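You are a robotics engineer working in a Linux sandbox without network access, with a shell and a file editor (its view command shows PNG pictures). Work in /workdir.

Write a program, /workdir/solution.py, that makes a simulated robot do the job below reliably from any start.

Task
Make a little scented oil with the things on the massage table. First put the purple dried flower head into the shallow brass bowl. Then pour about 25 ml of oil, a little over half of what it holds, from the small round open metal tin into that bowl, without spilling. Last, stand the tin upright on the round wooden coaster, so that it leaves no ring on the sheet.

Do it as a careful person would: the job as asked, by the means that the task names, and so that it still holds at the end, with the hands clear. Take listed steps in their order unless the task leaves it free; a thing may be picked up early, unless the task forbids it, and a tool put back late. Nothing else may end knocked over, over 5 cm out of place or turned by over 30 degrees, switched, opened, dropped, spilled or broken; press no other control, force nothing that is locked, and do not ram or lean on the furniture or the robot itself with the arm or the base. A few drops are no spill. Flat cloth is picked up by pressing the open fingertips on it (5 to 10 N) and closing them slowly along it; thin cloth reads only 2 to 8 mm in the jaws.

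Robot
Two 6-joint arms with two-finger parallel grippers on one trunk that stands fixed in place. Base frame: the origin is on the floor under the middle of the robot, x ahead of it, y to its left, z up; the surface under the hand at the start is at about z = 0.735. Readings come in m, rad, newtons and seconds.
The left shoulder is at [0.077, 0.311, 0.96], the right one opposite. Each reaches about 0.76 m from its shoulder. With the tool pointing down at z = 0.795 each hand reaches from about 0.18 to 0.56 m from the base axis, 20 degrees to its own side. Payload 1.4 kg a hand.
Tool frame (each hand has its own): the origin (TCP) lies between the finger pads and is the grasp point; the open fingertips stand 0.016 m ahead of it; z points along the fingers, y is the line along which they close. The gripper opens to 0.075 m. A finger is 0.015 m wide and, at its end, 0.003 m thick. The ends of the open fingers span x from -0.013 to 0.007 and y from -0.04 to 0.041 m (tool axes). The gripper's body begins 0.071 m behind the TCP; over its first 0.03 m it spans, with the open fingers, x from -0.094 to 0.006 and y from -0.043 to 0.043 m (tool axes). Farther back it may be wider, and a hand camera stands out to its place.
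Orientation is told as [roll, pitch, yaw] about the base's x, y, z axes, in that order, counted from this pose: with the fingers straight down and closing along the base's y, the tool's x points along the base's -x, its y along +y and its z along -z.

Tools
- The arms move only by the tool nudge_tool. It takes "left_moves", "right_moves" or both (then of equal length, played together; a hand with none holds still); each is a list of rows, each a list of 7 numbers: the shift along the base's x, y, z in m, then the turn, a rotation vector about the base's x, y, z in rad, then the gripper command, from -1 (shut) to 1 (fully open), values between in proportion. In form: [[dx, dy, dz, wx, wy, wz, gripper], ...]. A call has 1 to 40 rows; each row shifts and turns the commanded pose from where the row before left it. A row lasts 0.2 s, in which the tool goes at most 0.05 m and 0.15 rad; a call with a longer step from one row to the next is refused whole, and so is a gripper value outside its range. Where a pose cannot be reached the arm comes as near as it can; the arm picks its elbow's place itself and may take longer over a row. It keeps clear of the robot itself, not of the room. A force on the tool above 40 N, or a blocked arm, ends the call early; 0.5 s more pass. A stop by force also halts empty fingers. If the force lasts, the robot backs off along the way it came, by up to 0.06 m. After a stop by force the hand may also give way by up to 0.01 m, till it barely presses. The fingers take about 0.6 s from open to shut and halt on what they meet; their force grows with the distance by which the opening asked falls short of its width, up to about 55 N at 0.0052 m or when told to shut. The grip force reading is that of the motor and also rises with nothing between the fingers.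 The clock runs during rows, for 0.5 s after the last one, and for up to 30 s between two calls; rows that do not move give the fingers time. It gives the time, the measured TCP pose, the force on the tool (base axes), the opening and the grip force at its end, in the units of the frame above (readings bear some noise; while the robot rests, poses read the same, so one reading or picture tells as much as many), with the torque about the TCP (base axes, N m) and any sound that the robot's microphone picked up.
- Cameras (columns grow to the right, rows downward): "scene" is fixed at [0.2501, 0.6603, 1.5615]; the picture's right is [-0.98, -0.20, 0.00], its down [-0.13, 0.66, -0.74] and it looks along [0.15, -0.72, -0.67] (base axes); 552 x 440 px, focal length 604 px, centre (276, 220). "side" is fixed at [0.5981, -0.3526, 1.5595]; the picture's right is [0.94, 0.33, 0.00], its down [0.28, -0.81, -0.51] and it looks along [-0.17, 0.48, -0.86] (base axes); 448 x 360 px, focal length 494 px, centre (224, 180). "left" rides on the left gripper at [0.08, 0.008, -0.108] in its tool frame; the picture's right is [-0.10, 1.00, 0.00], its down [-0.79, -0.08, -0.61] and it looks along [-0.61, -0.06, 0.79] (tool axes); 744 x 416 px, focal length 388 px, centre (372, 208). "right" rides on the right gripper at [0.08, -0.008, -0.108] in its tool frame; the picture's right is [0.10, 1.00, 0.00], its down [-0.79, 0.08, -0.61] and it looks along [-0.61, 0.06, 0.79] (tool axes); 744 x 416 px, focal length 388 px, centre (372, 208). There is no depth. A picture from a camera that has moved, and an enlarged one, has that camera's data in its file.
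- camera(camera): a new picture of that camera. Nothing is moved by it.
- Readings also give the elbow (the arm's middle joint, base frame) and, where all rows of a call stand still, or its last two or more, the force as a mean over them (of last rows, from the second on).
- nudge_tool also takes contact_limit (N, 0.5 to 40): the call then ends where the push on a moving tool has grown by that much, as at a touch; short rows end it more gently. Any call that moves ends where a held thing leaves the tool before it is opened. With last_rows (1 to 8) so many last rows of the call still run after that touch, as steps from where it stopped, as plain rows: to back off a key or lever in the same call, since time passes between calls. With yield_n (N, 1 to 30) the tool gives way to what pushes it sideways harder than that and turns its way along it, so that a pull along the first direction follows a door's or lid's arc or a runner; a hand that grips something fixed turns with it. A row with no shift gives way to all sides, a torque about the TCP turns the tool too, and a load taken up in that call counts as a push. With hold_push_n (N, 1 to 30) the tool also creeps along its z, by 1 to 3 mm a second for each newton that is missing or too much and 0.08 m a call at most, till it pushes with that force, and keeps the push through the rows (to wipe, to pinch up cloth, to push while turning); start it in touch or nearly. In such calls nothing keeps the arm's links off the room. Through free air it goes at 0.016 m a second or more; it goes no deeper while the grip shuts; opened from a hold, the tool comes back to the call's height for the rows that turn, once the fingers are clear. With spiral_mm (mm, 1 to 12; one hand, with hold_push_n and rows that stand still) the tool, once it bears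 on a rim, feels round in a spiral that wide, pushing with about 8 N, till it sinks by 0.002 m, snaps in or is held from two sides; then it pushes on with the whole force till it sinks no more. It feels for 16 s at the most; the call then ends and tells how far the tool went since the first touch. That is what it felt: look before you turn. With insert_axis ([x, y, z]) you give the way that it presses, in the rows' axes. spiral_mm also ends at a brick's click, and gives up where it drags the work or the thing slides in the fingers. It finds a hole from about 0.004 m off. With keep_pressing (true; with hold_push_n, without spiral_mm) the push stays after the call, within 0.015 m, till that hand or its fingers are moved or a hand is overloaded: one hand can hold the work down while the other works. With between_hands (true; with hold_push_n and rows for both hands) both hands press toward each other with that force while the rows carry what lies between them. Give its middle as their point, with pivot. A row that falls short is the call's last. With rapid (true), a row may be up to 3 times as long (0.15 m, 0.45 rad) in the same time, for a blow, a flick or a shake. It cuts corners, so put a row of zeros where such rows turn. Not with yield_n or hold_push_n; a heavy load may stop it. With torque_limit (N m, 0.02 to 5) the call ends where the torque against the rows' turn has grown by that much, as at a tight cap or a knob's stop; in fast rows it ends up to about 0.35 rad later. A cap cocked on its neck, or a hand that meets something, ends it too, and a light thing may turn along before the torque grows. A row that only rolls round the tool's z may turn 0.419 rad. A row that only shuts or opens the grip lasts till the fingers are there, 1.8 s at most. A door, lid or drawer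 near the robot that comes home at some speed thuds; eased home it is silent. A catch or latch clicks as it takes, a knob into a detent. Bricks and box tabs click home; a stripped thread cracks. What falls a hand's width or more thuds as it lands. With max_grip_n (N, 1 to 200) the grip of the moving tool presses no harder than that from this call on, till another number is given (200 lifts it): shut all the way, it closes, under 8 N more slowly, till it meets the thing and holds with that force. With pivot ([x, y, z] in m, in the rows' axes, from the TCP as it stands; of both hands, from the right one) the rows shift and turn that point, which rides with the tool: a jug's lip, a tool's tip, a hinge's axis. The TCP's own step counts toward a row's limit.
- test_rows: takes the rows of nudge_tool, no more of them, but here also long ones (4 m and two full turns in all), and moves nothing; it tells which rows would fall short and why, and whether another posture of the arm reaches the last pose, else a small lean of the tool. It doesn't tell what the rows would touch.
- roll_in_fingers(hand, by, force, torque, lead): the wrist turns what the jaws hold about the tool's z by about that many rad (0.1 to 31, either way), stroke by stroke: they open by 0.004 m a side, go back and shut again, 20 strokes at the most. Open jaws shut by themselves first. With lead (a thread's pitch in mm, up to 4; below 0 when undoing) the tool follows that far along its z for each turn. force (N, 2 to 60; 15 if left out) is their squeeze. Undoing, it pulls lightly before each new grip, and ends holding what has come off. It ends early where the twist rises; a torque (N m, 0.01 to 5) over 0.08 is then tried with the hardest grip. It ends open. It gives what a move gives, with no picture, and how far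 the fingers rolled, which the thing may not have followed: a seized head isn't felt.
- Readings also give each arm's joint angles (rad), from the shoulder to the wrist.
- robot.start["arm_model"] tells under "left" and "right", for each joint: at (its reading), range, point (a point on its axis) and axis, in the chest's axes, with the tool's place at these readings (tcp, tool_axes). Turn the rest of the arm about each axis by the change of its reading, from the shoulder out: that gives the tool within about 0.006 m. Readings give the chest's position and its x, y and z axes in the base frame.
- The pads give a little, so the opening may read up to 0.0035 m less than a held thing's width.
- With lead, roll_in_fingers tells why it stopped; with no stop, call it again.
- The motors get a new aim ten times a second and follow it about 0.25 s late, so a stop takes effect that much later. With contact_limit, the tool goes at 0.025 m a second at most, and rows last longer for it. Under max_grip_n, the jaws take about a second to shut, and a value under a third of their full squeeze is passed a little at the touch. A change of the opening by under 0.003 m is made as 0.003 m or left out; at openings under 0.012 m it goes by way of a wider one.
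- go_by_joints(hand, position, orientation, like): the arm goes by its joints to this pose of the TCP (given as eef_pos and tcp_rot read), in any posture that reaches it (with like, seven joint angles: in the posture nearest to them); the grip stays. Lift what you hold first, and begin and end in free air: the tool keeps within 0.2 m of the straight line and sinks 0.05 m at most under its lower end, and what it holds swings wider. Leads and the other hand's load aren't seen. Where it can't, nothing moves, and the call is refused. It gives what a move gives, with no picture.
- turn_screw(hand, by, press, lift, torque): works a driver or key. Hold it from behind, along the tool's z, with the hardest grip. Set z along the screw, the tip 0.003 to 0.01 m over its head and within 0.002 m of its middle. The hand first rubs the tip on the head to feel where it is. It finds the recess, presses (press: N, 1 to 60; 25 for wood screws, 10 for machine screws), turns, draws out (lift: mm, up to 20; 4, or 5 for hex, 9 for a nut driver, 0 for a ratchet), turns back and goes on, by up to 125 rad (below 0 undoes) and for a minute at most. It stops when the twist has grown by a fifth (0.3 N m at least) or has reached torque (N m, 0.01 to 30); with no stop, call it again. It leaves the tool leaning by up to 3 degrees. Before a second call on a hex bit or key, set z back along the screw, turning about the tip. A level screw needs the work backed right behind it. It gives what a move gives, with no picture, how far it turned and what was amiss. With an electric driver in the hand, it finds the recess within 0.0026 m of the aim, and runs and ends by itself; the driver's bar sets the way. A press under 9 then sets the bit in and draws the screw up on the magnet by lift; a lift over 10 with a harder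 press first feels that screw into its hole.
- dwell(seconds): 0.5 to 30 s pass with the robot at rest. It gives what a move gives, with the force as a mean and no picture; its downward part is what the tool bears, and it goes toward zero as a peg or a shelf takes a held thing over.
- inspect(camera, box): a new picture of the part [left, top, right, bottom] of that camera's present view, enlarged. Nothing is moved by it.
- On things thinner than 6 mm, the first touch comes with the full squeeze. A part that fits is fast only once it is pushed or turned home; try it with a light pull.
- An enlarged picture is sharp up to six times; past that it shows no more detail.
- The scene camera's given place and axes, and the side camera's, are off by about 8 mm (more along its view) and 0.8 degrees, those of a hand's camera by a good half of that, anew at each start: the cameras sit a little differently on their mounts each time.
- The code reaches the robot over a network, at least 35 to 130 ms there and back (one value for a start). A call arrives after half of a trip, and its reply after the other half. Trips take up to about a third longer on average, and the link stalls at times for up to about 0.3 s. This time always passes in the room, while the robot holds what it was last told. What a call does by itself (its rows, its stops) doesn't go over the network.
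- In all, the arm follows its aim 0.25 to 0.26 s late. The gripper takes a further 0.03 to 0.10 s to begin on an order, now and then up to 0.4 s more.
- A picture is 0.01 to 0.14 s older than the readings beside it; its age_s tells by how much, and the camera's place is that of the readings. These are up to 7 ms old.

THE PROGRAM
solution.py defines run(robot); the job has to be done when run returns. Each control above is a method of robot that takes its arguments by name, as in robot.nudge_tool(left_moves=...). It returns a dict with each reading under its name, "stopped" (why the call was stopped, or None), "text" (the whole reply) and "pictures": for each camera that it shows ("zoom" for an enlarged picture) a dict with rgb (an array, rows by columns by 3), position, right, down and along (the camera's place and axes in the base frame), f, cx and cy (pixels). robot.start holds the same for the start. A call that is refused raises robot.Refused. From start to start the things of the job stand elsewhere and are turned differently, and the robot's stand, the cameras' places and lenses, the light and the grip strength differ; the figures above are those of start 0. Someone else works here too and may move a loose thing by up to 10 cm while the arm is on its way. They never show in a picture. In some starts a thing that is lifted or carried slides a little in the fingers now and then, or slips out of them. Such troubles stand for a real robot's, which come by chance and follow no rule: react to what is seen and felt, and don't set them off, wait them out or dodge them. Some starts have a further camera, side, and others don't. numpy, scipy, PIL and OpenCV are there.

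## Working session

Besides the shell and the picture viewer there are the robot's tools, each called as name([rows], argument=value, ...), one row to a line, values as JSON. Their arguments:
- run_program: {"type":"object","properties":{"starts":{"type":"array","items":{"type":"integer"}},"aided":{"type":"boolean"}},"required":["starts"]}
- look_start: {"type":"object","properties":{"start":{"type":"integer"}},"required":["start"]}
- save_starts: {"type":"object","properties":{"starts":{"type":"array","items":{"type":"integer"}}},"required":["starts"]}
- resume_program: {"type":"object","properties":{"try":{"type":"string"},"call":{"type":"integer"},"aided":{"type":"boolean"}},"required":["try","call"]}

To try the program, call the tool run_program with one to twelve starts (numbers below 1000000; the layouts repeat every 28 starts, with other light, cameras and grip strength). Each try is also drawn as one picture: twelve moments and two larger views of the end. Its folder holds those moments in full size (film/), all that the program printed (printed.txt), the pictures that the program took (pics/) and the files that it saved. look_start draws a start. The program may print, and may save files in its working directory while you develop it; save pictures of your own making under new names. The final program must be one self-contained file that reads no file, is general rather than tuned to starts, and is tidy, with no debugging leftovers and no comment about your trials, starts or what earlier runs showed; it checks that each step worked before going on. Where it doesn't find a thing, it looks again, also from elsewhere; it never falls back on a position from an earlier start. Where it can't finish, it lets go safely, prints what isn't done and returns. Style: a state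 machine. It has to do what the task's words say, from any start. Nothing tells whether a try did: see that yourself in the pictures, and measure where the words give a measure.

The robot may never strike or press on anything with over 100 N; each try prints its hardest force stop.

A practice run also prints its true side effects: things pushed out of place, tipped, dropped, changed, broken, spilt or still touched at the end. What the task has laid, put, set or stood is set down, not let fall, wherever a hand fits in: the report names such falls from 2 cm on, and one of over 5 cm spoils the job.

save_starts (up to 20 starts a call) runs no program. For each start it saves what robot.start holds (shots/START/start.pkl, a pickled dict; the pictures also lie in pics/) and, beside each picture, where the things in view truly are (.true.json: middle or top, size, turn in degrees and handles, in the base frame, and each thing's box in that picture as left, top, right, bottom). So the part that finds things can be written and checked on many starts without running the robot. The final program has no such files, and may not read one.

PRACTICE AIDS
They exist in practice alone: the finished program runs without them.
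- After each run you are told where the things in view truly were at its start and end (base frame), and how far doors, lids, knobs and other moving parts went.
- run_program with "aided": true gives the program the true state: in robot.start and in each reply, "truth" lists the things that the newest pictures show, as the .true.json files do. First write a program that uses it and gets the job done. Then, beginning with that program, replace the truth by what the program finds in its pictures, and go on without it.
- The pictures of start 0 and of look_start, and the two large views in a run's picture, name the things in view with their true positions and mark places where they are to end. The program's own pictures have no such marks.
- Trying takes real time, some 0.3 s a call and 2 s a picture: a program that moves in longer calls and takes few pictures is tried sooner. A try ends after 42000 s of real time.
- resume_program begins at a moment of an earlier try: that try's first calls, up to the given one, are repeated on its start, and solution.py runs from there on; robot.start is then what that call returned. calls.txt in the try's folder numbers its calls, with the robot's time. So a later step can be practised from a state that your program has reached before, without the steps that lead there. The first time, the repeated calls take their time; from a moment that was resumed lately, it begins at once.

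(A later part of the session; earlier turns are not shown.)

```bash
cd /workdir && cat src/g_eyes.py src/h_job.py
```

```text
# ---------------------------------------------------------------- looking

class Eyes:
    """Takes pictures and feeds what they show into the estimate of the world."""

    def __init__(self, robot, world, arms):
        self.robot, self.world, self.arms = robot, world, arms
        self.fixed = [camera for camera in robot.start["pictures"] if camera not in HANDS]
        self.lightest, self.templates, self.visited, self.oil_readings = {}, {}, [], []
        for camera in HANDS + tuple(self.fixed):
            self.look(camera, robot.start["pictures"].get(camera))

    def look(self, camera, picture=None):
        """A new view, which names the things that it has seen and those that it finds missing."""
        view = self._view(camera, picture or self.robot.camera(camera=camera)["pictures"][camera])
        if camera in HANDS and self.arms[camera].opening > FULL_OPENING - 0.001:
            self._note_open_hand(view)
        held = [arm.load for arm in self.arms.values()]
        for kind in NEEDED:
            if kind not in held and self._sight(view, kind):
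                view.seen.add(kind)
            elif self.world.knows(kind) and is_missing(view, kind, self.world.place(kind)):
                view.missing.add(kind)
            if kind == "tin" and self.world.knows(kind) and kind not in view.missing:
                view.hide(tin_points(Rim(self.world.place(kind) - TIN_HEIGHT / 2 * UP, -UP)))
        stones = find_blobs(view, "stone", self.world.sheet_z + SHAPES["stone"].middle)
        self.world.stones += [stone.place for stone in stones[:1]]
        return view

    def _view(self, camera, picture):
        view = View(camera, picture, self.arms[camera].joints if camera in HANDS else None)
        self.world.correct(view)
        for hand in [camera] if camera in HANDS else HANDS:
            for solid in self.arms[hand].solids(with_links=hand != camera):
                view.hide(solid)
        return view

    def _enlarge(self, view, local):
        """An enlarged view of a tin that lies at this place in camera axes."""
        middle, reach = view.pixel(local), 0.046 * view.f * np.linalg.norm(local) / local[2] ** 2
        box = np.clip([middle - reach, middle + reach], 0, view.size).astype(int)
        reply = self.robot.inspect(camera=view.camera, box=box.ravel().tolist())
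        return self._view(view.camera, reply["pictures"]["zoom"])

    def _note_open_hand(self, view):
        """Keeps how the camera sits on the hand, and finds the fingertips, which tell that better."""
        hand, (tcp, axes) = view.camera, self.arms[view.camera].read_pose()
        self.templates[hand] = view, (view.read_place - tcp) @ axes, axes.T @ view.read_axes
        self.lightest[hand] = np.maximum(self.lightest.get(hand, -9), view.colour[..., 2])
        nominal = (tcp + FINGERTIPS @ axes.T - view.read_place) @ view.read_axes
        tips = find_fingertips(self.lightest[hand], view.pixel(nominal))
        if tips is not None:
            self.world.fingertips[hand] = nominal, (tips - view.centre) / view.f

    def _sight(self, view, kind):
        """Measures a thing where it should be or, if it is not there, where it shows instead."""
        world = self.world
        blobs = find_blobs(view, kind, world.sheet_z + SHAPES[kind].middle)
        if world.knows(kind):
            place = world.place(kind)
            if self._measure(view, kind, patch_about(view, kind, place), place):
                return True
            blobs = [blob for blob in blobs if level_distance(blob.place, place) < 0.14]
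        return any(self._measure(view, kind, blob.hull, blob.place) for blob in blobs[:3])

    def _measure(self, view, kind, hull, guess):
        if hull is None:
            return False
        if kind == "tin":
            return self._measure_tin(view, guess)
        fitted = fit_outline(view, kind, hull, guess)
        return fitted is not None and self.world.add(view, kind, *fitted)

    def _measure_tin(self, view, guess):
        middle, up = view.local(guess + TIN_HEIGHT / 2 * UP), UP @ view.axes
        if view.shows(view.pixel(middle + tin_edges(middle, up)[0])).mean() < 0.7:
            return False
        view = self._enlarge(view, middle)
        rim = find_rim(view, Rim(middle, up), 0.012)
        if rim is None or angle_between(rim.axis, up) > 0.12:
            return False
        covariance = 0.0003 ** 2 * np.eye(3) + 0.008 ** 2 * np.outer(rim.middle, rim.middle)
        if not self.world.add(view, "tin", rim.middle - TIN_HEIGHT / 2 * rim.axis, covariance, rim.axis):
            return False
        ml = gauge_oil(view, rim, rim.axis)
        if ml is not None:
            self.oil_readings.append(ml)
        return True

    def held_tin(self, view):
        """Measures how the tin now sits in the jaws, and gives its oil if the camera can see that."""
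        arm = self.arms[view.camera]
        tcp, axes = arm.pose()
        guess = Rim(view.local(tcp + axes @ arm.hold.middle), axes @ arm.hold.axis @ view.axes)
        view = self._enlarge(view, guess.middle)
        view.hidden[:] = 0
        rim = (find_rim(view, guess, 0.006, np.linspace(-0.15, 0.15, 7))
               or find_rim(view, guess, 0.014, np.linspace(-0.42, 0.42, 13)))
        if rim is None:
            return None
        arm.hold = Rim((view.place + view.axes @ rim.middle - tcp) @ axes, view.axes @ rim.axis @ axes)
        return gauge_oil(view, rim, UP @ view.axes)

    def flower_near(self, view, place, distance):
        """Whether the view shows the flower about this place, as in the jaws or in the bowl."""
        whole = hull_area(view.project(place + outline_points("flower")))
        return any(hull_area(hull) > 0.2 * whole
                   and level_distance(view.on_plane(hull.mean(axis=0), place[2]), place) < distance
                   for hull in patches(view, "flower"))

    def study(self, arm, kind, count):
        """Looks at a thing from the new viewpoints that tell the most."""
        seen = False
        for _ in range(count):
            arm.travel(*self._best_viewpoint(arm, kind))
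            seen |= kind in self.look(arm.hand).seen
        if not seen:
            self.world.forget(kind)
            raise Setback(f"the {kind} does not show where it was expected")

    def _best_viewpoint(self, arm, kind):
        world, (template, mount_place, mount_axes) = self.world, self.templates[arm.hand]
        view, options = copy.copy(template), []
        tcps, frames = arm.planner.viewpoints(kind)
        for i in np.random.default_rng(len(self.visited)).permutation(len(tcps))[:150]:
            view.read_place, view.read_axes = tcps[i] + frames[i] @ mount_place, frames[i] @ mount_axes
            view.joints = arm.linkage.inverse(tcps[i], frames[i])
            world.correct(view)
            shown = [name for name in world.spots if view.shows(
                view.project(world.place(name) + 1.3 * outline_points(name)), border=15).all()]
            gain = world.worth_of(view, shown) + 100 * (kind in shown)
            gain -= sum(10 for place in self.visited if np.linalg.norm(place - view.place) < 0.03)
            options.append((gain, i, view.place))
        if not options:
            raise Setback(f"the {arm.hand} hand cannot get a view of the {kind}")
        _, best, place = max(options)
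        self.visited.append(place)
        return tcps[best], frames[best]

    def search(self, kinds):
        """Looks from more and more places until all these things are found."""
        places = self._search_places()
        while not all(map(self.world.knows, kinds)):
            cameras = next(places, None)
            if cameras is None:
                missing = [kind for kind in kinds if not self.world.knows(kind)]
                raise Setback("no camera shows the " + " or the ".join(missing))
            for camera in cameras:
                self.look(camera)

    def _search_places(self):
        yield self.fixed
        for arm in self.arms.values():
            arm.park()
        yield self.fixed
        for arm in self.arms.values():
            if arm.hold:
                continue
            for radius, lean, swing in ((.26, 0, .0), (.26, 0, .6), (.36, .2, .5), (.36, .2, -.2)):
                yaw = swing * arm.linkage.mirror
                arm.travel(arm.linkage.base + radius * level_vector(yaw), tool_axes(yaw, lean))
                yield [arm.hand]
            arm.park()


# ---------------------------------------------------------------- the job

class Job:
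    """The state machine: each state does one step, checks it and returns the next state."""

    MOST_SETBACKS = 14
    ML_TOLERANCE = 3.0
    ML_HELD_BACK = 0.7

    def __init__(self, robot):
        self.robot = robot
        self.world = World({hand: Linkage(hand, robot.start) for hand in HANDS},
                           set(robot.start["pictures"]).union(HANDS))
        readings = dict(robot.start)
        self.arms = {hand: Arm(robot, hand, self.world, readings) for hand in HANDS}
        self.eyes = Eyes(robot, self.world, self.arms)
        self.arm, self.taken_from = self.arms["right"], None
        self.flower_released = self.flower_done = self.tin_released = self.tin_done = False
        self.first_ml = self.tin_ml = None
        self.extra_tilt = self.last_tilt = 0.0

    @property
    def poured_ml(self):
        return 0.0 if self.first_ml is None else self.first_ml - self.tin_ml

    @property
    def oil_done(self):
        return self.poured_ml > POUR_ML - self.ML_TOLERANCE

    def run(self):
        state, setbacks = self.take_stock, 0
        while state:
            try:
                state = state()
            except (Setback, self.robot.Refused) as trouble:
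                print(f"{state.__name__}: {trouble}")
                setbacks += 1
                state = (self.take_stock if setbacks < self.MOST_SETBACKS
                         else self.withdraw if setbacks < self.MOST_SETBACKS + 3 else None)
        self.report()

    def report(self):
        steps = {"flower in the bowl": self.flower_done, "oil poured": self.oil_done,
                 "tin on the coaster": self.tin_done}
        undone = [step for step, done in steps.items() if not done]
        print("Not done: " + ", ".join(undone) if undone else "Done",
              f"(about {self.poured_ml:.0f} ml poured)")

    # ------------------------------------------------------------ states

    def take_stock(self):
        """Gets the hand clear, finds what is still needed and chooses the step to go on with."""
        arm = self.arm
        if arm.load and not arm.grips(arm.load):
            self.flower_released = arm.load == "flower"
            arm.load = arm.hold = None
        if not arm.load and arm.grip < 0:
            arm.set_opening(min(FULL_OPENING, max(FLOWER_OPENING, arm.opening + 0.02)), 3)
        arm.rise()
        if not arm.load:
            arm.set_opening(FULL_OPENING)
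        if self.flower_released:
            return self.check_flower
        self.eyes.search([kind for kind in NEEDED if kind != arm.load
                          and not (kind == "flower" and self.flower_done)])
        if not self.flower_done:
            return self.put_flower if arm.load else self.pick_flower
        if not arm.load:
            return self.check_tin if self.tin_released else self.pick_tin
        return self.stand_tin if self.oil_done else self.pour

    def pick_flower(self):
        arm = self._choose_arm("flower", lambda plan: plan.flower_grasp().cost + plan.flower_release().cost)
        self.eyes.study(arm, "flower", 3)
        grasp = self._pose_at("flower", arm.planner.flower_grasp())
        self._come_down("flower", grasp, (0.06, 0.025))
        arm.set_opening(FLOWER_OPENING)
        self._come_down("flower", grasp, (0.006, 0.0))
        self._take("flower", (4,))
        if not self.eyes.flower_near(self.eyes.look(arm.hand), arm.pose()[0] - 0.01 * UP, 0.03):
            arm.move(*self.taken_from, 0.04)
            arm.load = None
            raise Setback("the flower does not show in the jaws")
        return self.put_flower

    def put_flower(self):
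        release = self._pose_at("bowl", self.arm.planner.flower_release())
        self._come_down("bowl", release, (0.075, 0.045, 0.008, 0.0))
        self.arm.let_go(self.arm.opening + 0.016)
        self.flower_released = True
        return self.take_stock

    def check_flower(self):
        for _ in range(3):
            self.eyes.search(["bowl"])
            view = self.eyes.look(self.arm.hand)
            if self.eyes.flower_near(view, self.world.place("bowl") - 0.012 * UP, 0.042):
                self.flower_released, self.flower_done = False, True
                self.world.forget("flower")
                return self.take_stock
            if "flower" in view.seen:
                break
            release = self.arm.planner.flower_release()
            self.arm.travel(self.world.place("bowl") + release.offset + 0.13 * UP, release.axes)
        self.flower_released = False
        raise Setback("the flower does not show in the bowl")

    def pick_tin(self):
        arm = self._choose_arm("tin", lambda plan: plan.tin_grasp(self._pouring_tilt()).cost)
        self.eyes.study(arm, "coaster", 2)
        self.eyes.study(arm, "tin", 3)
        if not self.eyes.oil_readings:
            raise Setback("the oil's level does not show in the tin")
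        self.tin_ml = np.median(self.eyes.oil_readings)
        grasp = self._pose_at("tin", arm.planner.tin_grasp(self._pouring_tilt()))
        self._come_down("tin", grasp, (0.06, 0.03, 0.006, 0.0))
        self.tin_released = False
        self._take("tin", (6, 20))
        return self.take_stock

    def pour(self):
        arm, tilt = self.arm, self._pouring_tilt()
        way = arm.planner.pour_from(arm.aim(), arm.hold, tilt)
        if way is None:
            raise Setback("there is no way to pour into the bowl where it stands")
        if self.first_ml is None:
            self.first_ml = self.tin_ml

        def pose(angle=0.0):
            return pouring_pose(arm.hold, arm.planner.lip(), way.yaw, way.toward, angle)

        self._come_down("bowl", pose, (0.06, 0.02, 0.0))
        self._tip(pose, tilt)
        self.robot.dwell(seconds=3)
        self._note_oil(self.eyes.held_tin(self.eyes.look(arm.hand)))
        if not self.oil_done:
            raise Setback(f"only {self.poured_ml:.0f} ml have left the tin")
        return self.stand_tin

    def stand_tin(self):
        arm = self.arm
        yaw = heading(self._pose_at("coaster", arm.planner.tin_release(arm.hold))()[1])

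        def pose():
            return standing_pose(arm.hold, self.world.place("coaster") + SHAPES["coaster"].middle * UP, yaw)

        self._come_down("coaster", pose, (0.06, 0.025, 0.012))
        arm.touch_down(0.012)
        self.world.expect("tin", self.world.place("coaster"))
        arm.let_go(FULL_OPENING)
        self.tin_released = True
        return self.take_stock

    def check_tin(self):
        self.eyes.oil_readings.clear()
        self.eyes.study(self.arm, "tin", 2)
        self.tin_released = False
        if self.eyes.oil_readings:
            self._note_oil(np.median(self.eyes.oil_readings))
        offset = level_distance(self.world.place("tin"), self.world.place("coaster"))
        if offset > 0.012:
            raise Setback(f"the tin stands {1000 * offset:.0f} mm off the coaster's middle")
        if not self.oil_done:
            raise Setback(f"only {self.poured_ml:.0f} ml have left the tin")
        self.tin_done = True
        return self.withdraw

    def withdraw(self):
        """Sets down what is still held, where it was taken from, and takes the hand away."""
        if self.arm.load:
            tcp, axes = self.taken_from
            self.arm.travel(tcp + 0.007 * UP, axes)
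            self.arm.touch_down(0.007)
            self.arm.let_go(FULL_OPENING)
        self.arm.park()

    # ------------------------------------------------------------ parts of states

    def _choose_arm(self, kind, cost):
        costs = {arm: cost(arm.planner) for arm in self.arms.values()}
        best, other = sorted(costs, key=costs.get)
        if not np.isfinite(costs[best]):
            self.world.spots.clear()
            raise Setback(f"neither arm reaches all that the {kind} needs")
        self.arm = best
        other.park()
        return best

    def _pose_at(self, kind, reach):
        """A function that gives the planned pose for the newest estimate of the thing's place."""
        if not np.isfinite(reach.cost):
            raise Setback(f"the {kind} is out of the {self.arm.hand} hand's reach")
        return lambda: (self.world.place(kind) + reach.offset, reach.axes)

    def _come_down(self, kind, pose, heights):
        """Comes down on a thing by stages, checking at each that it is still there."""
        arm, planned = self.arm, self.world.place(kind)
        for height in heights:
            tcp, axes = pose()
            if height > 0.05:
                arm.travel(tcp + height * UP, axes)
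            else:
                arm.move(tcp + height * UP, axes, 0.02)
                arm.settle()
            self._watch(kind, planned)

    def _watch(self, kind, planned):
        """Checks that the hand still has its load and that the thing it works at has stayed."""
        arm = self.arm
        if arm.load and not arm.grips(arm.load):
            raise Setback(f"the jaws no longer hold the {arm.load}")
        view = self.eyes.look(arm.hand)
        if arm.hold:
            self.eyes.held_tin(view)
        if kind in view.missing:
            self.world.forget(kind)
            raise Setback(f"the {kind} does not show where it was")
        if level_distance(self.world.place(kind), planned) > 0.012:
            raise Setback(f"the {kind} is not where it was")

    def _take(self, kind, forces):
        arm = self.arm
        for force in forces:
            arm.squeeze(force)
        if not arm.grips(kind):
            raise Setback(f"the jaws shut to {1000 * arm.opening:.0f} mm, which is not the {kind}")
        tcp, axes = self.taken_from = arm.pose()
        if kind == "tin":
            arm.hold = Rim((self.world.place(kind) + TIN_HEIGHT / 2 * UP - tcp) @ axes, UP @ axes)
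        arm.load = kind
        self.world.forget(kind)
        arm.rise()
        if arm.hold:
            self.eyes.held_tin(self.eyes.look(arm.hand))

    def _pouring_tilt(self):
        """The tilt that lets out just short of the measure, since oil cannot be taken back."""
        full = self.first_ml or np.median(self.eyes.oil_readings or [1.6 * POUR_ML])
        return min(tilt_keeping(full - POUR_ML + self.ML_HELD_BACK) + self.extra_tilt, MOST_TILT)

    def _tip(self, pose, tilt):
        """Tips the tin by stages, watching the bowl and the grip, and always rights it again."""
        arm, planned, upright = self.arm, self.world.place("bowl"), pose()
        try:
            for stage in np.linspace(tilt_keeping(self.tin_ml) - 0.1, tilt, 5):
                arm.move(*pose(stage), 0.02)
                self.last_tilt = max(self.last_tilt, stage)
                self._watch("bowl", planned)
                upright = pose()
            arm.move(*pose(tilt), 0.02)
            arm.settle()
            self.robot.dwell(seconds=6)
        finally:
            self.tin_ml = min(self.tin_ml, oil_kept(max(self.last_tilt - self.extra_tilt, 0)))
            arm.move(*upright, 0.06)

    def _note_oil(self, ml):
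        """Takes a measure of the oil that is left, which tells if the last tilt fell short."""
        if ml is not None and ml > self.tin_ml:
            self.tin_ml = ml
            self.extra_tilt = np.clip(self.last_tilt - tilt_keeping(ml), 0, 0.2)


def run(robot):
    Job(robot).run()
```

```bash
cd /workdir && cat dev.py mk.sh ed.py
```

```text
# ======== DEV
import pickle,time,traceback
NAMES={'dried flower head':'flower','singing bowl':'bowl','empty balm tin':'tin','wooden coaster':'coaster','howlite stone':'stone'}
class Spy:
    def __init__(s,r): s.r=r;s.start=r.start;s.Refused=r.Refused;s.T={};s.t=0;s.n=0;s.note(r.start)
    def note(s,x): s.T.update({NAMES[t['name']]:t for t in x.get('truth',[]) if t['name'] in NAMES});s.t=x.get('time',s.t)
    def __getattr__(s,n):
        def f(**k):
            s.n+=1;x=getattr(s.r,n)(**k);s.note(x)
            odd={k:v for k,v in x.items() if k not in s.start and 'mean force' not in k and 'allow a turn' not in k and k!='taken' and 'times;' not in k}
            if odd or x.get('stopped'): P('   ODD',odd,x.get('stopped'))
            return x
        return f
def run(robot):
    global P
    np.set_printoptions(precision=1,suppress=True,linewidth=250)
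    R=Spy(robot);out=open('dev.txt','w');P=lambda *a:print(f'{R.n:3} {R.t:5.0f}',*a,file=out,flush=True);X=lambda k:np.array(R.T[k]['centre'])
    def wrap(cls,name,after=None,before=None):
        f=getattr(cls,name);f=getattr(f,'orig',f)
        def g(self,*a,**k):
            if before: before(self,*a)
            try: r=f(self,*a,**k)
            except Setback as e:
                if before: P('SETBACK',name,e)
                raise
            if after: after(self,r,*a)
            return r
        g.__name__=name;g.orig=f;setattr(cls,name,g)
    for n in 'take_stock pick_flower put_flower check_flower pick_tin pour stand_tin check_tin withdraw'.split(): wrap(Job,n,before=lambda s,n=n:P('==',n))
    def looked(e,v,*a):
        W=e.world;s=' '.join(f"{k[0] if k not in v.seen else k[0].upper()}{((W.place(k)-X(k))*1e3 if k in R.T else W.place(k)*1e3)[:2]}" for k in NEEDED if W.knows(k))
        P('look',v.camera,s,f'z{(W.sheet_z-.735)*1e3:.1f}',(e.arms[v.camera].pose()[0]*1e3).round() if v.camera in HANDS else '',np.array(e.oil_readings[-1:]) if 'tin' in v.seen else '')
    wrap(Eyes,'look',looked)
    def held(e,ml,v,*a):
        arm=e.arms[v.camera];p,A=arm.pose();h=arm.hold;c=p+A@(h.middle-.013*h.axis)
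        P('   hold',h.middle*1e3,np.degrees([np.arctan2(-h.axis[0],-h.axis[2]),h.axis[1]]),'tilt',round(np.degrees(angle_between(A@h.axis,UP)),1),'ml',ml and round(ml,1),(R.T['tin']['tilt'],(c-X('tin'))*1e3) if R.T else '',arm.opening,arm.readings[arm.hand+'_grip_force'])
    wrap(Eyes,'held_tin',held)
    wrap(Arm,'squeeze',lambda a,r,f:P('   squeeze',f,a.opening,a.readings[a.hand+'_grip_force']))
    wrap(Arm,'touch_down',lambda a,r,g:P('   down',a.pose()[0]*1e3,a.aim()[0]*1e3,a.readings[a.hand+'_contact_force']))
    wrap(Arm,'_resistance',lambda a,r:P('   res',round(a.pose()[0][2]*1e3,1),round(r[0]*1e3,1),r[1]))
    wrap(Planner,'pour_from',lambda p,r,*a:P('   way',r and np.array([r.cost,r.yaw-p.linkage.azimuth(p.lip()),r.toward-r.yaw])))
    job=Job(R)
    try:
        EXPERIMENT(job,R) if 'EXPERIMENT' in globals() else job.run()
    except Exception: P(traceback.format_exc());print(traceback.format_exc()[-600:])
    W=job.world
    for h in HANDS: P(h,'feet',W.state[W.feet[h]]*1e3,'off',W.state[W.offsets[h]]*1e3,'mount',W.state[W.mounts[h]]*1e3)
    P('ml',job.first_ml,job.tin_ml,np.degrees(job.last_tilt),np.degrees(job.extra_tilt))
cat src/[a-z]_*.py > sol.py
def ed(f,*pairs):
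    s=open(f).read()
    for p in pairs:
        if len(p)==2:
            assert s.count(p[0])==1,(f,p[0],s.count(p[0]));s=s.replace(*p)
        else:
            a=s.index(p[0]);b=s.index(p[1],a) if p[1] else len(s);s=s[:a]+p[2]+s[b:]
    open(f,'w').write(s)
```

```bash
cd /workdir && sh mk.sh && cat sol.py dev.py > solution.py && python3 -c "import solution"
```

```text
(no output)
```

run_program(starts=[4,7], aided=true)

```text
start 4: the program ran to its end; ended at 369 s after 267 calls; force stops 0; side effects: none; picture: runs/008_start4/film.png
truly, at the start (base frame, m): dried flower head middle [0.359, 0.226, 0.745], turned 51.0 degrees; singing bowl middle [0.383, -0.017, 0.761], turned 162.0 degrees; empty balm tin middle [0.356, -0.191, 0.748], turned -146.0 degrees; wooden coaster middle [0.489, -0.225, 0.744], turned 61.0 degrees; howlite stone middle [0.479, 0.15, 0.746], turned 0.0 degrees
truly, at the end (base frame, m): dried flower head middle [0.385, -0.02, 0.749], turned 33.0 degrees; singing bowl middle [0.383, -0.017, 0.761], turned 162.0 degrees; empty balm tin middle [0.488, -0.225, 0.766], turned -161.0 degrees; wooden coaster middle [0.489, -0.225, 0.744], turned 61.0 degrees; neck pillow middle [0.31, 0.76, 0.841]
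stand_tin: the tin met nothing to stand on
stand_tin: the tin met nothing to stand on
stand_tin: the tin met nothing to stand on
Done (about 24 ml poured)

start 7: the program ran to its end; ended at 778 s after 716 calls; force stops 0; side effects: none; picture: runs/008_start7/film.png
truly, at the start (base frame, m): dried flower head middle [0.496, -0.009, 0.745], turned -41.0 degrees; singing bowl middle [0.368, -0.132, 0.761], turned -141.0 degrees; empty balm tin middle [0.507, -0.441, 0.748], turned -128.0 degrees; wooden coaster middle [0.567, -0.236, 0.744], turned 72.0 degrees; knee bolster middle [0.5, 0.7, 0.85]; neck pillow middle [0.31, 0.76, 0.841]; howlite stone middle [0.54, 0.091, 0.746], turned 0.0 degrees
truly, at the end (base frame, m): dried flower head middle [0.368, -0.133, 0.749], turned -40.0 degrees; singing bowl middle [0.368, -0.132, 0.761], turned -141.0 degrees; empty balm tin middle [0.515, -0.444, 0.748], turned -126.0 degrees; wooden coaster middle [0.568, -0.236, 0.744], turned 72.0 degrees; neck pillow middle [0.31, 0.76, 0.841]; knee bolster middle [0.5, 0.7, 0.85]
truly, parts that move: arm sling turns from -14 (shut) to 14 (open) degrees: 0 at the start, 0 to 0 on the way, 0 at the end
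stand_tin: the tin met nothing to stand on
stand_tin: the tin met nothing to stand on
stand_tin: the tin met nothing to stand on
stand_tin: the tin met nothing to stand on
stand_tin: the tin met nothing to stand on
stand_tin: the tin met nothing to stand on
stand_tin: the tin met nothing to stand on
stand_tin: the tin met nothing to stand on
stand_tin: the tin met nothing to stand on
stand_tin: the tin met nothing to stand on
stand_tin: the tin met nothing to stand on
stand_tin: the tin met nothing to stand on
stand_tin: the tin met nothing to stand on
stand_tin: the tin met nothing to stand on
withdraw: the tin met nothing to stand on
Not done: tin on the coaster (about 24 ml poured)
```

```bash
cd /workdir && cut -c1-200 runs/008_start4/dev.txt
```

```text
  1     0 look left T[ 5.3 -1.8] B[-0.1 -2.4] C[6.2 2. ] F[-9.3 -2.5] z-0.5 [308. 124. 999.] [30.8]
  2     0 look right T[-1.7  1.9] B[-3.6  1.4] C[-1.3  4. ] F[-8.1  2.2] z-0.4 [ 299. -140.  995.] [30.8]
  3     0 look scene T[-4.8  3.2] B[-2.6  2.1] C[-4.6  1.5] F[-0.9  3.3] z-0.3  [30.6]
  4     0 look side T[-1.1  2.5] B[0.3 1.5] C[-0.9  1. ] F[0.7 2.4] z-0.7  [30.3]
  4     0 == take_stock
  5     2 == pick_flower
  8    15 look left t[-3.4  0.4] B[-2.5 -0.2] C[-2.8 -0.5] F[-3.2  1. ] z-0.2 [345. 306. 837.] 
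 10    18 look left t[-4.2  0.5] B[-3.4 -0.3] C[-3.6 -0.3] F[-4.3  0.8] z0.1 [256. 398. 897.] 
 13    23 look left T[-4.4  0.2] B[-3.8 -0.6] C[-3.9 -0.4] F[-5.   0.5] z0.3 [259. 180. 893.] [31.3]
 16    29 look left t[-4.5  0.3] b[-3.8 -0.5] C[-4.  -0.4] F[-4.9  0.5] z0.3 [353. 227. 816.] 
 19    33 look left t[-4.4  0.3] b[-3.8 -0.4] c[-4.  -0.3] F[-4.9  0.5] z0.3 [351. 227. 781.] 
 22    37 look left t[-4.4  0.3] b[-3.8 -0.4] c[-4.  -0.3] F[-4.9  0.5] z0.3 [351. 227. 762.] 
 24    38 look left t[-4.4  0.4] b[-3.8 -0.4] c[-4.  -0.3] F[-4.9  0.5] z0.4 [351. 227. 757.] 
 26    42    squeeze 4 0.0208 7.3
 28    47 look left t[-4.5  0.5] B[-3.7 -0.4] C[-4.2 -0.1] z0.3 [351. 227. 834.] 
 28    47 == put_flower
 31    54 look left T[-5.2  1. ] B[-4.   0.2] c[-4.8  0.2] z0.4 [378. -12. 838.] [30.8]
 35    58 look left T[-5.3  1. ] B[-4.   0.2] c[-4.9  0.2] z0.5 [376. -15. 808.] [30.8]
 39    62 look left T[-5.4  1. ] B[-4.1  0.2] c[-4.9  0.3] z0.5 [375. -14. 771.] [31.3]
 46    67 look left T[-5.5  1.2] B[-4.3  0.3] c[-5.2  0.4] z0.5 [375. -13. 763.] [31.3]
 47    70 == take_stock
 50    76 == check_flower
 51    76 look left t[-5.5  1.2] B[-4.2  0.4] C[-5.2  0.4] z0.5 [376. -13. 834.] 
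 51    76 == take_stock
 52    77 == pick_tin
 56    94 look right T[-7.3  1.4] B[-5.6  0.6] C[-7.   0.4] z0.4 [ 439. -293.  845.] [31.]
 59    98 look right T[-7.6 -0. ] B[-6.3 -0.8] C[-7.4 -1. ] z0.6 [ 315. -333.  896.] [30.8]
 62   104 look right T[-8.2  0.1] B[-6.8 -0.6] C[-7.9 -0.8] z0.3 [251. -71. 894.] [31.]
 66   115 look right T[-7.2 -0.7] b[-6.1 -1.2] C[-6.8 -1.5] z0.4 [ 345. -270.  838.] [30.8]
 69   120 look right T[-7.1 -1.2] B[-6.3 -1.5] C[-6.7 -1.8] z0.6 [ 335. -206.  841.] [31.3]
 73   127 look right T[-7.2 -1.2] B[-6.4 -1.5] C[-6.8 -1.7] z0.6 [ 347. -193.  818.] [30.8]
 76   130 look right T[-7.1 -1.2] b[-6.3 -1.6] C[-6.7 -1.7] z0.5 [ 346. -193.  788.] [30.8]
 79   133 look right T[-7.3 -1.3] b[-6.4 -1.7] C[-6.9 -1.8] z0.4 [ 345. -193.  764.] [30.8]
 82   135 look right T[-7.4 -1.2] b[-6.6 -1.5] C[-7.1 -1.6] z0.5 [ 345. -193.  756.] [31.]
 84   139    squeeze 6 0.0595 6.5
 85   140    squeeze 20 0.0592 15.7
 87   145 look right B[-6.7 -1.6] C[-7.2 -1.7] z0.4 [ 344. -193.  834.] 
 88   145    hold [-5.2 -0.4 -4.4] [13.3  0.2] tilt 0.5 ml 31.3 (1, array([-6.6, -1.3,  1.2])) 0.0592 16.0
 88   145 == take_stock
 88   145 == pour
 88   145    way [0.9 0.  3.1]
 90   151 look right b[-6.7 -1.6] c[-7.2 -1.7] z0.4 [396.  -4. 879.] 
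 91   151    hold [-5.   2.  -4.2] [13.3  0.1] tilt 0.5 ml 31.5 (1, array([-6.1, -0.6,  1.2])) 0.0592 15.8
101   160 look right B[-6.7 -1.6] c[-7.3 -1.7] z0.4 [395.  -3. 837.] 
102   160    hold [-4.8  1.1 -4.2] [13.3  0.1] tilt 0.4 ml 31.3 (1, array([-6.4, -1.1,  0.8])) 0.0592 16.1
105   164 look right B[-6.7 -1.5] c[-7.3 -1.7] z0.4 [396.  -2. 821.] 
106   164    hold [-4.6  1.3 -4. ] [13.4  0. ] tilt 0.2 ml 31.5 (0, array([-6.1, -0.8, -0. ])) 0.0592 16.2
108   170 look right B[-6.7 -1.5] c[-7.4 -1.6] z0.4 [394.  -3. 824.] 
109   170    hold [-4.8  1.3 -4.1] [13.4  0.1] tilt 13.8 ml 28.5 (13, array([-5.5, -1.3,  0.9])) 0.0592 15.7
111   175 look right b[-6.7 -1.5] c[-7.4 -1.6] z0.4 [393.  -4. 827.] 
112   175    hold [-5.   1.5 -4.4] [13.4 -0.1] tilt 22.8 ml None (23, array([-5.2, -2.5,  0.6])) 0.0592 15.7
114   180 look right B[-6.7 -1.4] c[-7.5 -1.5] z0.3 [392.  -4. 831.] 
115   180    hold [-5.4  1.2 -4.2] [13.4  0. ] tilt 32.2 ml None (32, array([-5.9, -2. ,  0.6])) 0.0592 15.9
117   184 look right B[-6.7 -1.3] c[-7.5 -1.4] z0.3 [391.  -5. 836.] 
118   184    hold [-5.2  1.4 -3.8] [13.3 -0.1] tilt 42.3 ml -4.1 (42, array([-5.6, -2.1,  0. ])) 0.0592 15.8
120   189 look right b[-6.7 -1.3] c[-7.5 -1.4] z0.3 [390.  -7. 843.] 
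121   189    hold [-5.4  1.4 -3.8] [13.3 -0. ] tilt 51.8 ml None (52, array([-6.1, -1.6, -1. ])) 0.0592 16.0
128   209 look right B[-6.7 -1.3] c[-7.5 -1.4] z0.3 [396.  -3. 821.] 
129   209    hold [-4.6 -0.4 -3.3] [13.4  0.1] tilt 0.2 ml 6.1 (0, array([-6.7, -1.4, -0.3])) 0.0592 16.0
129   209 == stand_tin
133   219 look right b[-7.1 -1.2] C[-8.  -1.6] z0.3 [ 476. -226.  831.] 
134   219    hold [-5.5 -0.4 -4.6] [13.3  0.1] tilt 0.6 ml 6.3 (1, array([-8. , -2.5,  1. ])) 0.0592 15.9
137   224 look right b[-7.1 -1.2] c[-8.  -1.6] z0.3 [ 477. -227.  798.] 
138   224    hold [-5.  -1.4 -4.3] [13.5  0. ] tilt 0.4 ml 6.1 (1, array([-8.3, -3.2, -0.2])) 0.0592 15.6
145   230 look right b[-7.1 -1.2] c[-8.  -1.6] z0.3 [ 477. -226.  785.] 
146   230    hold [-4.5  1.7 -4.6] [13.6  0. ] tilt 0.2 ml 6.3 (0, array([-8.8, -1.2, -0. ])) 0.0592 15.6
147   232    res 780.3 2.4 1.1
148   233    res 778.8 2.0 1.7
149   234    res 778.8 3.0 2.0
150   235    res 778.0 3.2 1.3
151   235    res 777.2 3.4 1.9
152   236    res 775.7 2.8 0.6
153   237    res 773.7 1.9 2.6
154   238    res 773.7 2.9 2.5
155   238    res 773.7 3.9 3.2
156   239    res 773.7 4.9 2.6
157   240    res 773.3 5.5 3.2
158   241    res 773.3 6.5 2.9
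159   241    res 773.3 7.5 4.0
160   242    res 773.3 8.5 5.1
160   242 SETBACK stand_tin the tin met nothing to stand on
160   242 == take_stock
161   246 == stand_tin
164   250 look right b[-7.4 -1.2] C[-8.4 -1.7] z0.3 [ 476. -225.  834.] 
165   250    hold [-4.3 -0.9 -4.6] [13.4  0.2] tilt 0.4 ml 6.3 (1, array([-8.5, -2.5,  0.4])) 0.0592 15.7
168   254 look right b[-7.6 -1.2] C[-8.6 -1.7] z0.4 [ 477. -225.  799.] 
169   254    hold [-4.8 -0.5 -4.4] [13.5  0.1] tilt 0.2 ml 6.1 (0, array([-8.7, -2.9,  0.5])) 0.0592 16.0
179   262 look right b[-7.6 -1.2] c[-8.6 -1.7] z0.4 [ 477. -227.  786.] 
180   262    hold [-4.7 -0.7 -4.8] [13.4  0.3] tilt 0.3 ml 6.8 (0, array([-8.7, -1.5,  0.4])) 0.0592 15.4
181   265    res 784.8 6.9 2.3
182   266    res 782.5 5.7 1.6
183   266    res 780.5 4.7 2.5
184   267    res 779.5 4.7 1.2
185   268    res 779.5 5.7 1.1
186   268    res 774.3 1.4 0.5
187   269    res 774.3 2.4 -0.2
188   270    res 774.3 3.4 1.4
189   271    res 773.5 3.6 1.1
190   272    res 773.5 4.7 2.6
191   272    res 773.5 5.7 2.7
192   273    res 773.5 6.7 2.9
193   274    res 773.5 7.7 3.8
194   274    res 773.5 8.7 3.0
194   274 SETBACK stand_tin the tin met nothing to stand on
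194   274 == take_stock
195   279 == stand_tin
198   282 look right b[-7.6 -1.2] C[-8.6 -1.7] z0.3 [ 476. -227.  832.] 
199   282    hold [-4.4 -0.5 -4.5] [13.3  0.2] tilt 0.8 ml 6.1 (1, array([-8.2, -1.1,  0.3])) 0.0592 15.7
208   291 look right b[-7.6 -1.2] C[-8.6 -1.7] z0.3 [ 478. -227.  799.] 
209   291    hold [-4.5  1.  -4.8] [13.3  0.1] tilt 0.3 ml 1.8 (0, array([-9.3, -1.3,  1.1])) 0.0587 16.9
215   297 look right b[-7.6 -1.2] c[-8.6 -1.7] z0.3 [ 477. -228.  784.] 
216   297    hold [-3.9 -0.2 -4.1] [13.5  0.1] tilt 0.2 ml 2.3 (0, array([-8.9, -2.7,  0.3])) 0.0587 17.1
217   299    res 779.7 2.2 1.2
218   300    res 778.1 1.6 1.9
219   301    res 777.9 2.4 1.7
220   302    res 776.7 2.2 1.5
221   302    res 775.6 2.1 1.7
222   303    res 774.8 2.3 1.3
223   304    res 773.2 1.7 2.1
224   304    res 773.2 2.7 3.0
225   305    res 773.3 3.7 3.4
226   306    res 773.3 4.7 3.5
227   307    res 773.3 5.7 4.4
228   307    res 773.3 6.7 3.5
229   308    res 773.3 7.8 5.0
230   309    res 772.8 8.3 4.6
230   309 SETBACK stand_tin the tin met nothing to stand on
230   309 == take_stock
231   313 == stand_tin
234   316 look right b[-7.7 -1.2] C[-8.7 -1.7] z0.3 [ 478. -228.  835.] 
235   316    hold [-4.1  0.2 -4.1] [13.2  0.3] tilt 0.2 ml 6.3 (0, array([-8.7, -0.8,  0.6])) 0.0587 17.2
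238   321 look right b[-7.7 -1.2] c[-8.7 -1.7] z0.3 [ 477. -228.  799.] 
239   321    hold [-4.3  0.3 -4.3] [13.3  0.2] tilt 0.2 ml 5.9 (0, array([-9.2, -1.1, -0.3])) 0.0587 16.5
242   324 look right b[-7.7 -1.2] c[-8.7 -1.7] z0.3 [ 477. -228.  786.] 
243   324    hold [-4.   0.  -4.1] [13.3  0.2] tilt 0.1 ml 6.1 (0, array([-8.4, -1.4, -0.5])) 0.0587 16.7
244   326    res 777.1 -0.9 0.5
245   327    res 777.1 0.1 2.0
246   328    res 775.6 -0.5 0.9
247   329    res 774.4 -0.6 1.9
248   329    res 773.6 -0.4 1.9
249   330    res 774.0 1.0 1.8
250   331    res 773.6 1.6 3.7
251   332    res 773.6 2.6 3.9
252   332    res 773.7 3.6 3.3
253   333    res 773.7 4.7 3.6
254   334    res 772.9 4.9 5.1
255   335    down [ 475.9 -228.1  773.2] [ 476.6 -228.   772.9] [-2.0, -0.2, 0.5]
256   337 == take_stock
258   340 == check_tin
261   347 look right T[-8.1 -0.7] b[-7.6 -1.2] c[-8.6 -1.8] z0.4 [ 408. -110.  838.] [5.9]
265   358 look right T[-7.4 -2.7] b[-7.5 -1.2] c[-8.5 -1.8] z0.4 [ 475. -243.  839.] [7.2]
265   358 == withdraw
267   369 left feet [  1.    0.2  -1.4  -6.6 -11.7   0.3] off [ 1.8 -3.   6.7 19.7 13.1 35.1] mount [ 1.3  2.5 -3.5 -4.2 -6.4  0.6]
267   369 right feet [  2.8   1.   -0.5  -5.5 -12.5  -1.5] off [ -9.4  -3.2  13.9  30.4 -22.8 -15.9] mount [-2.3 -2.8  0.2  3.  -4.7 -1.8]
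267   369 ml 30.801889685383173 6.568050006441983 52.4853423965281 0.1988173501416525
```

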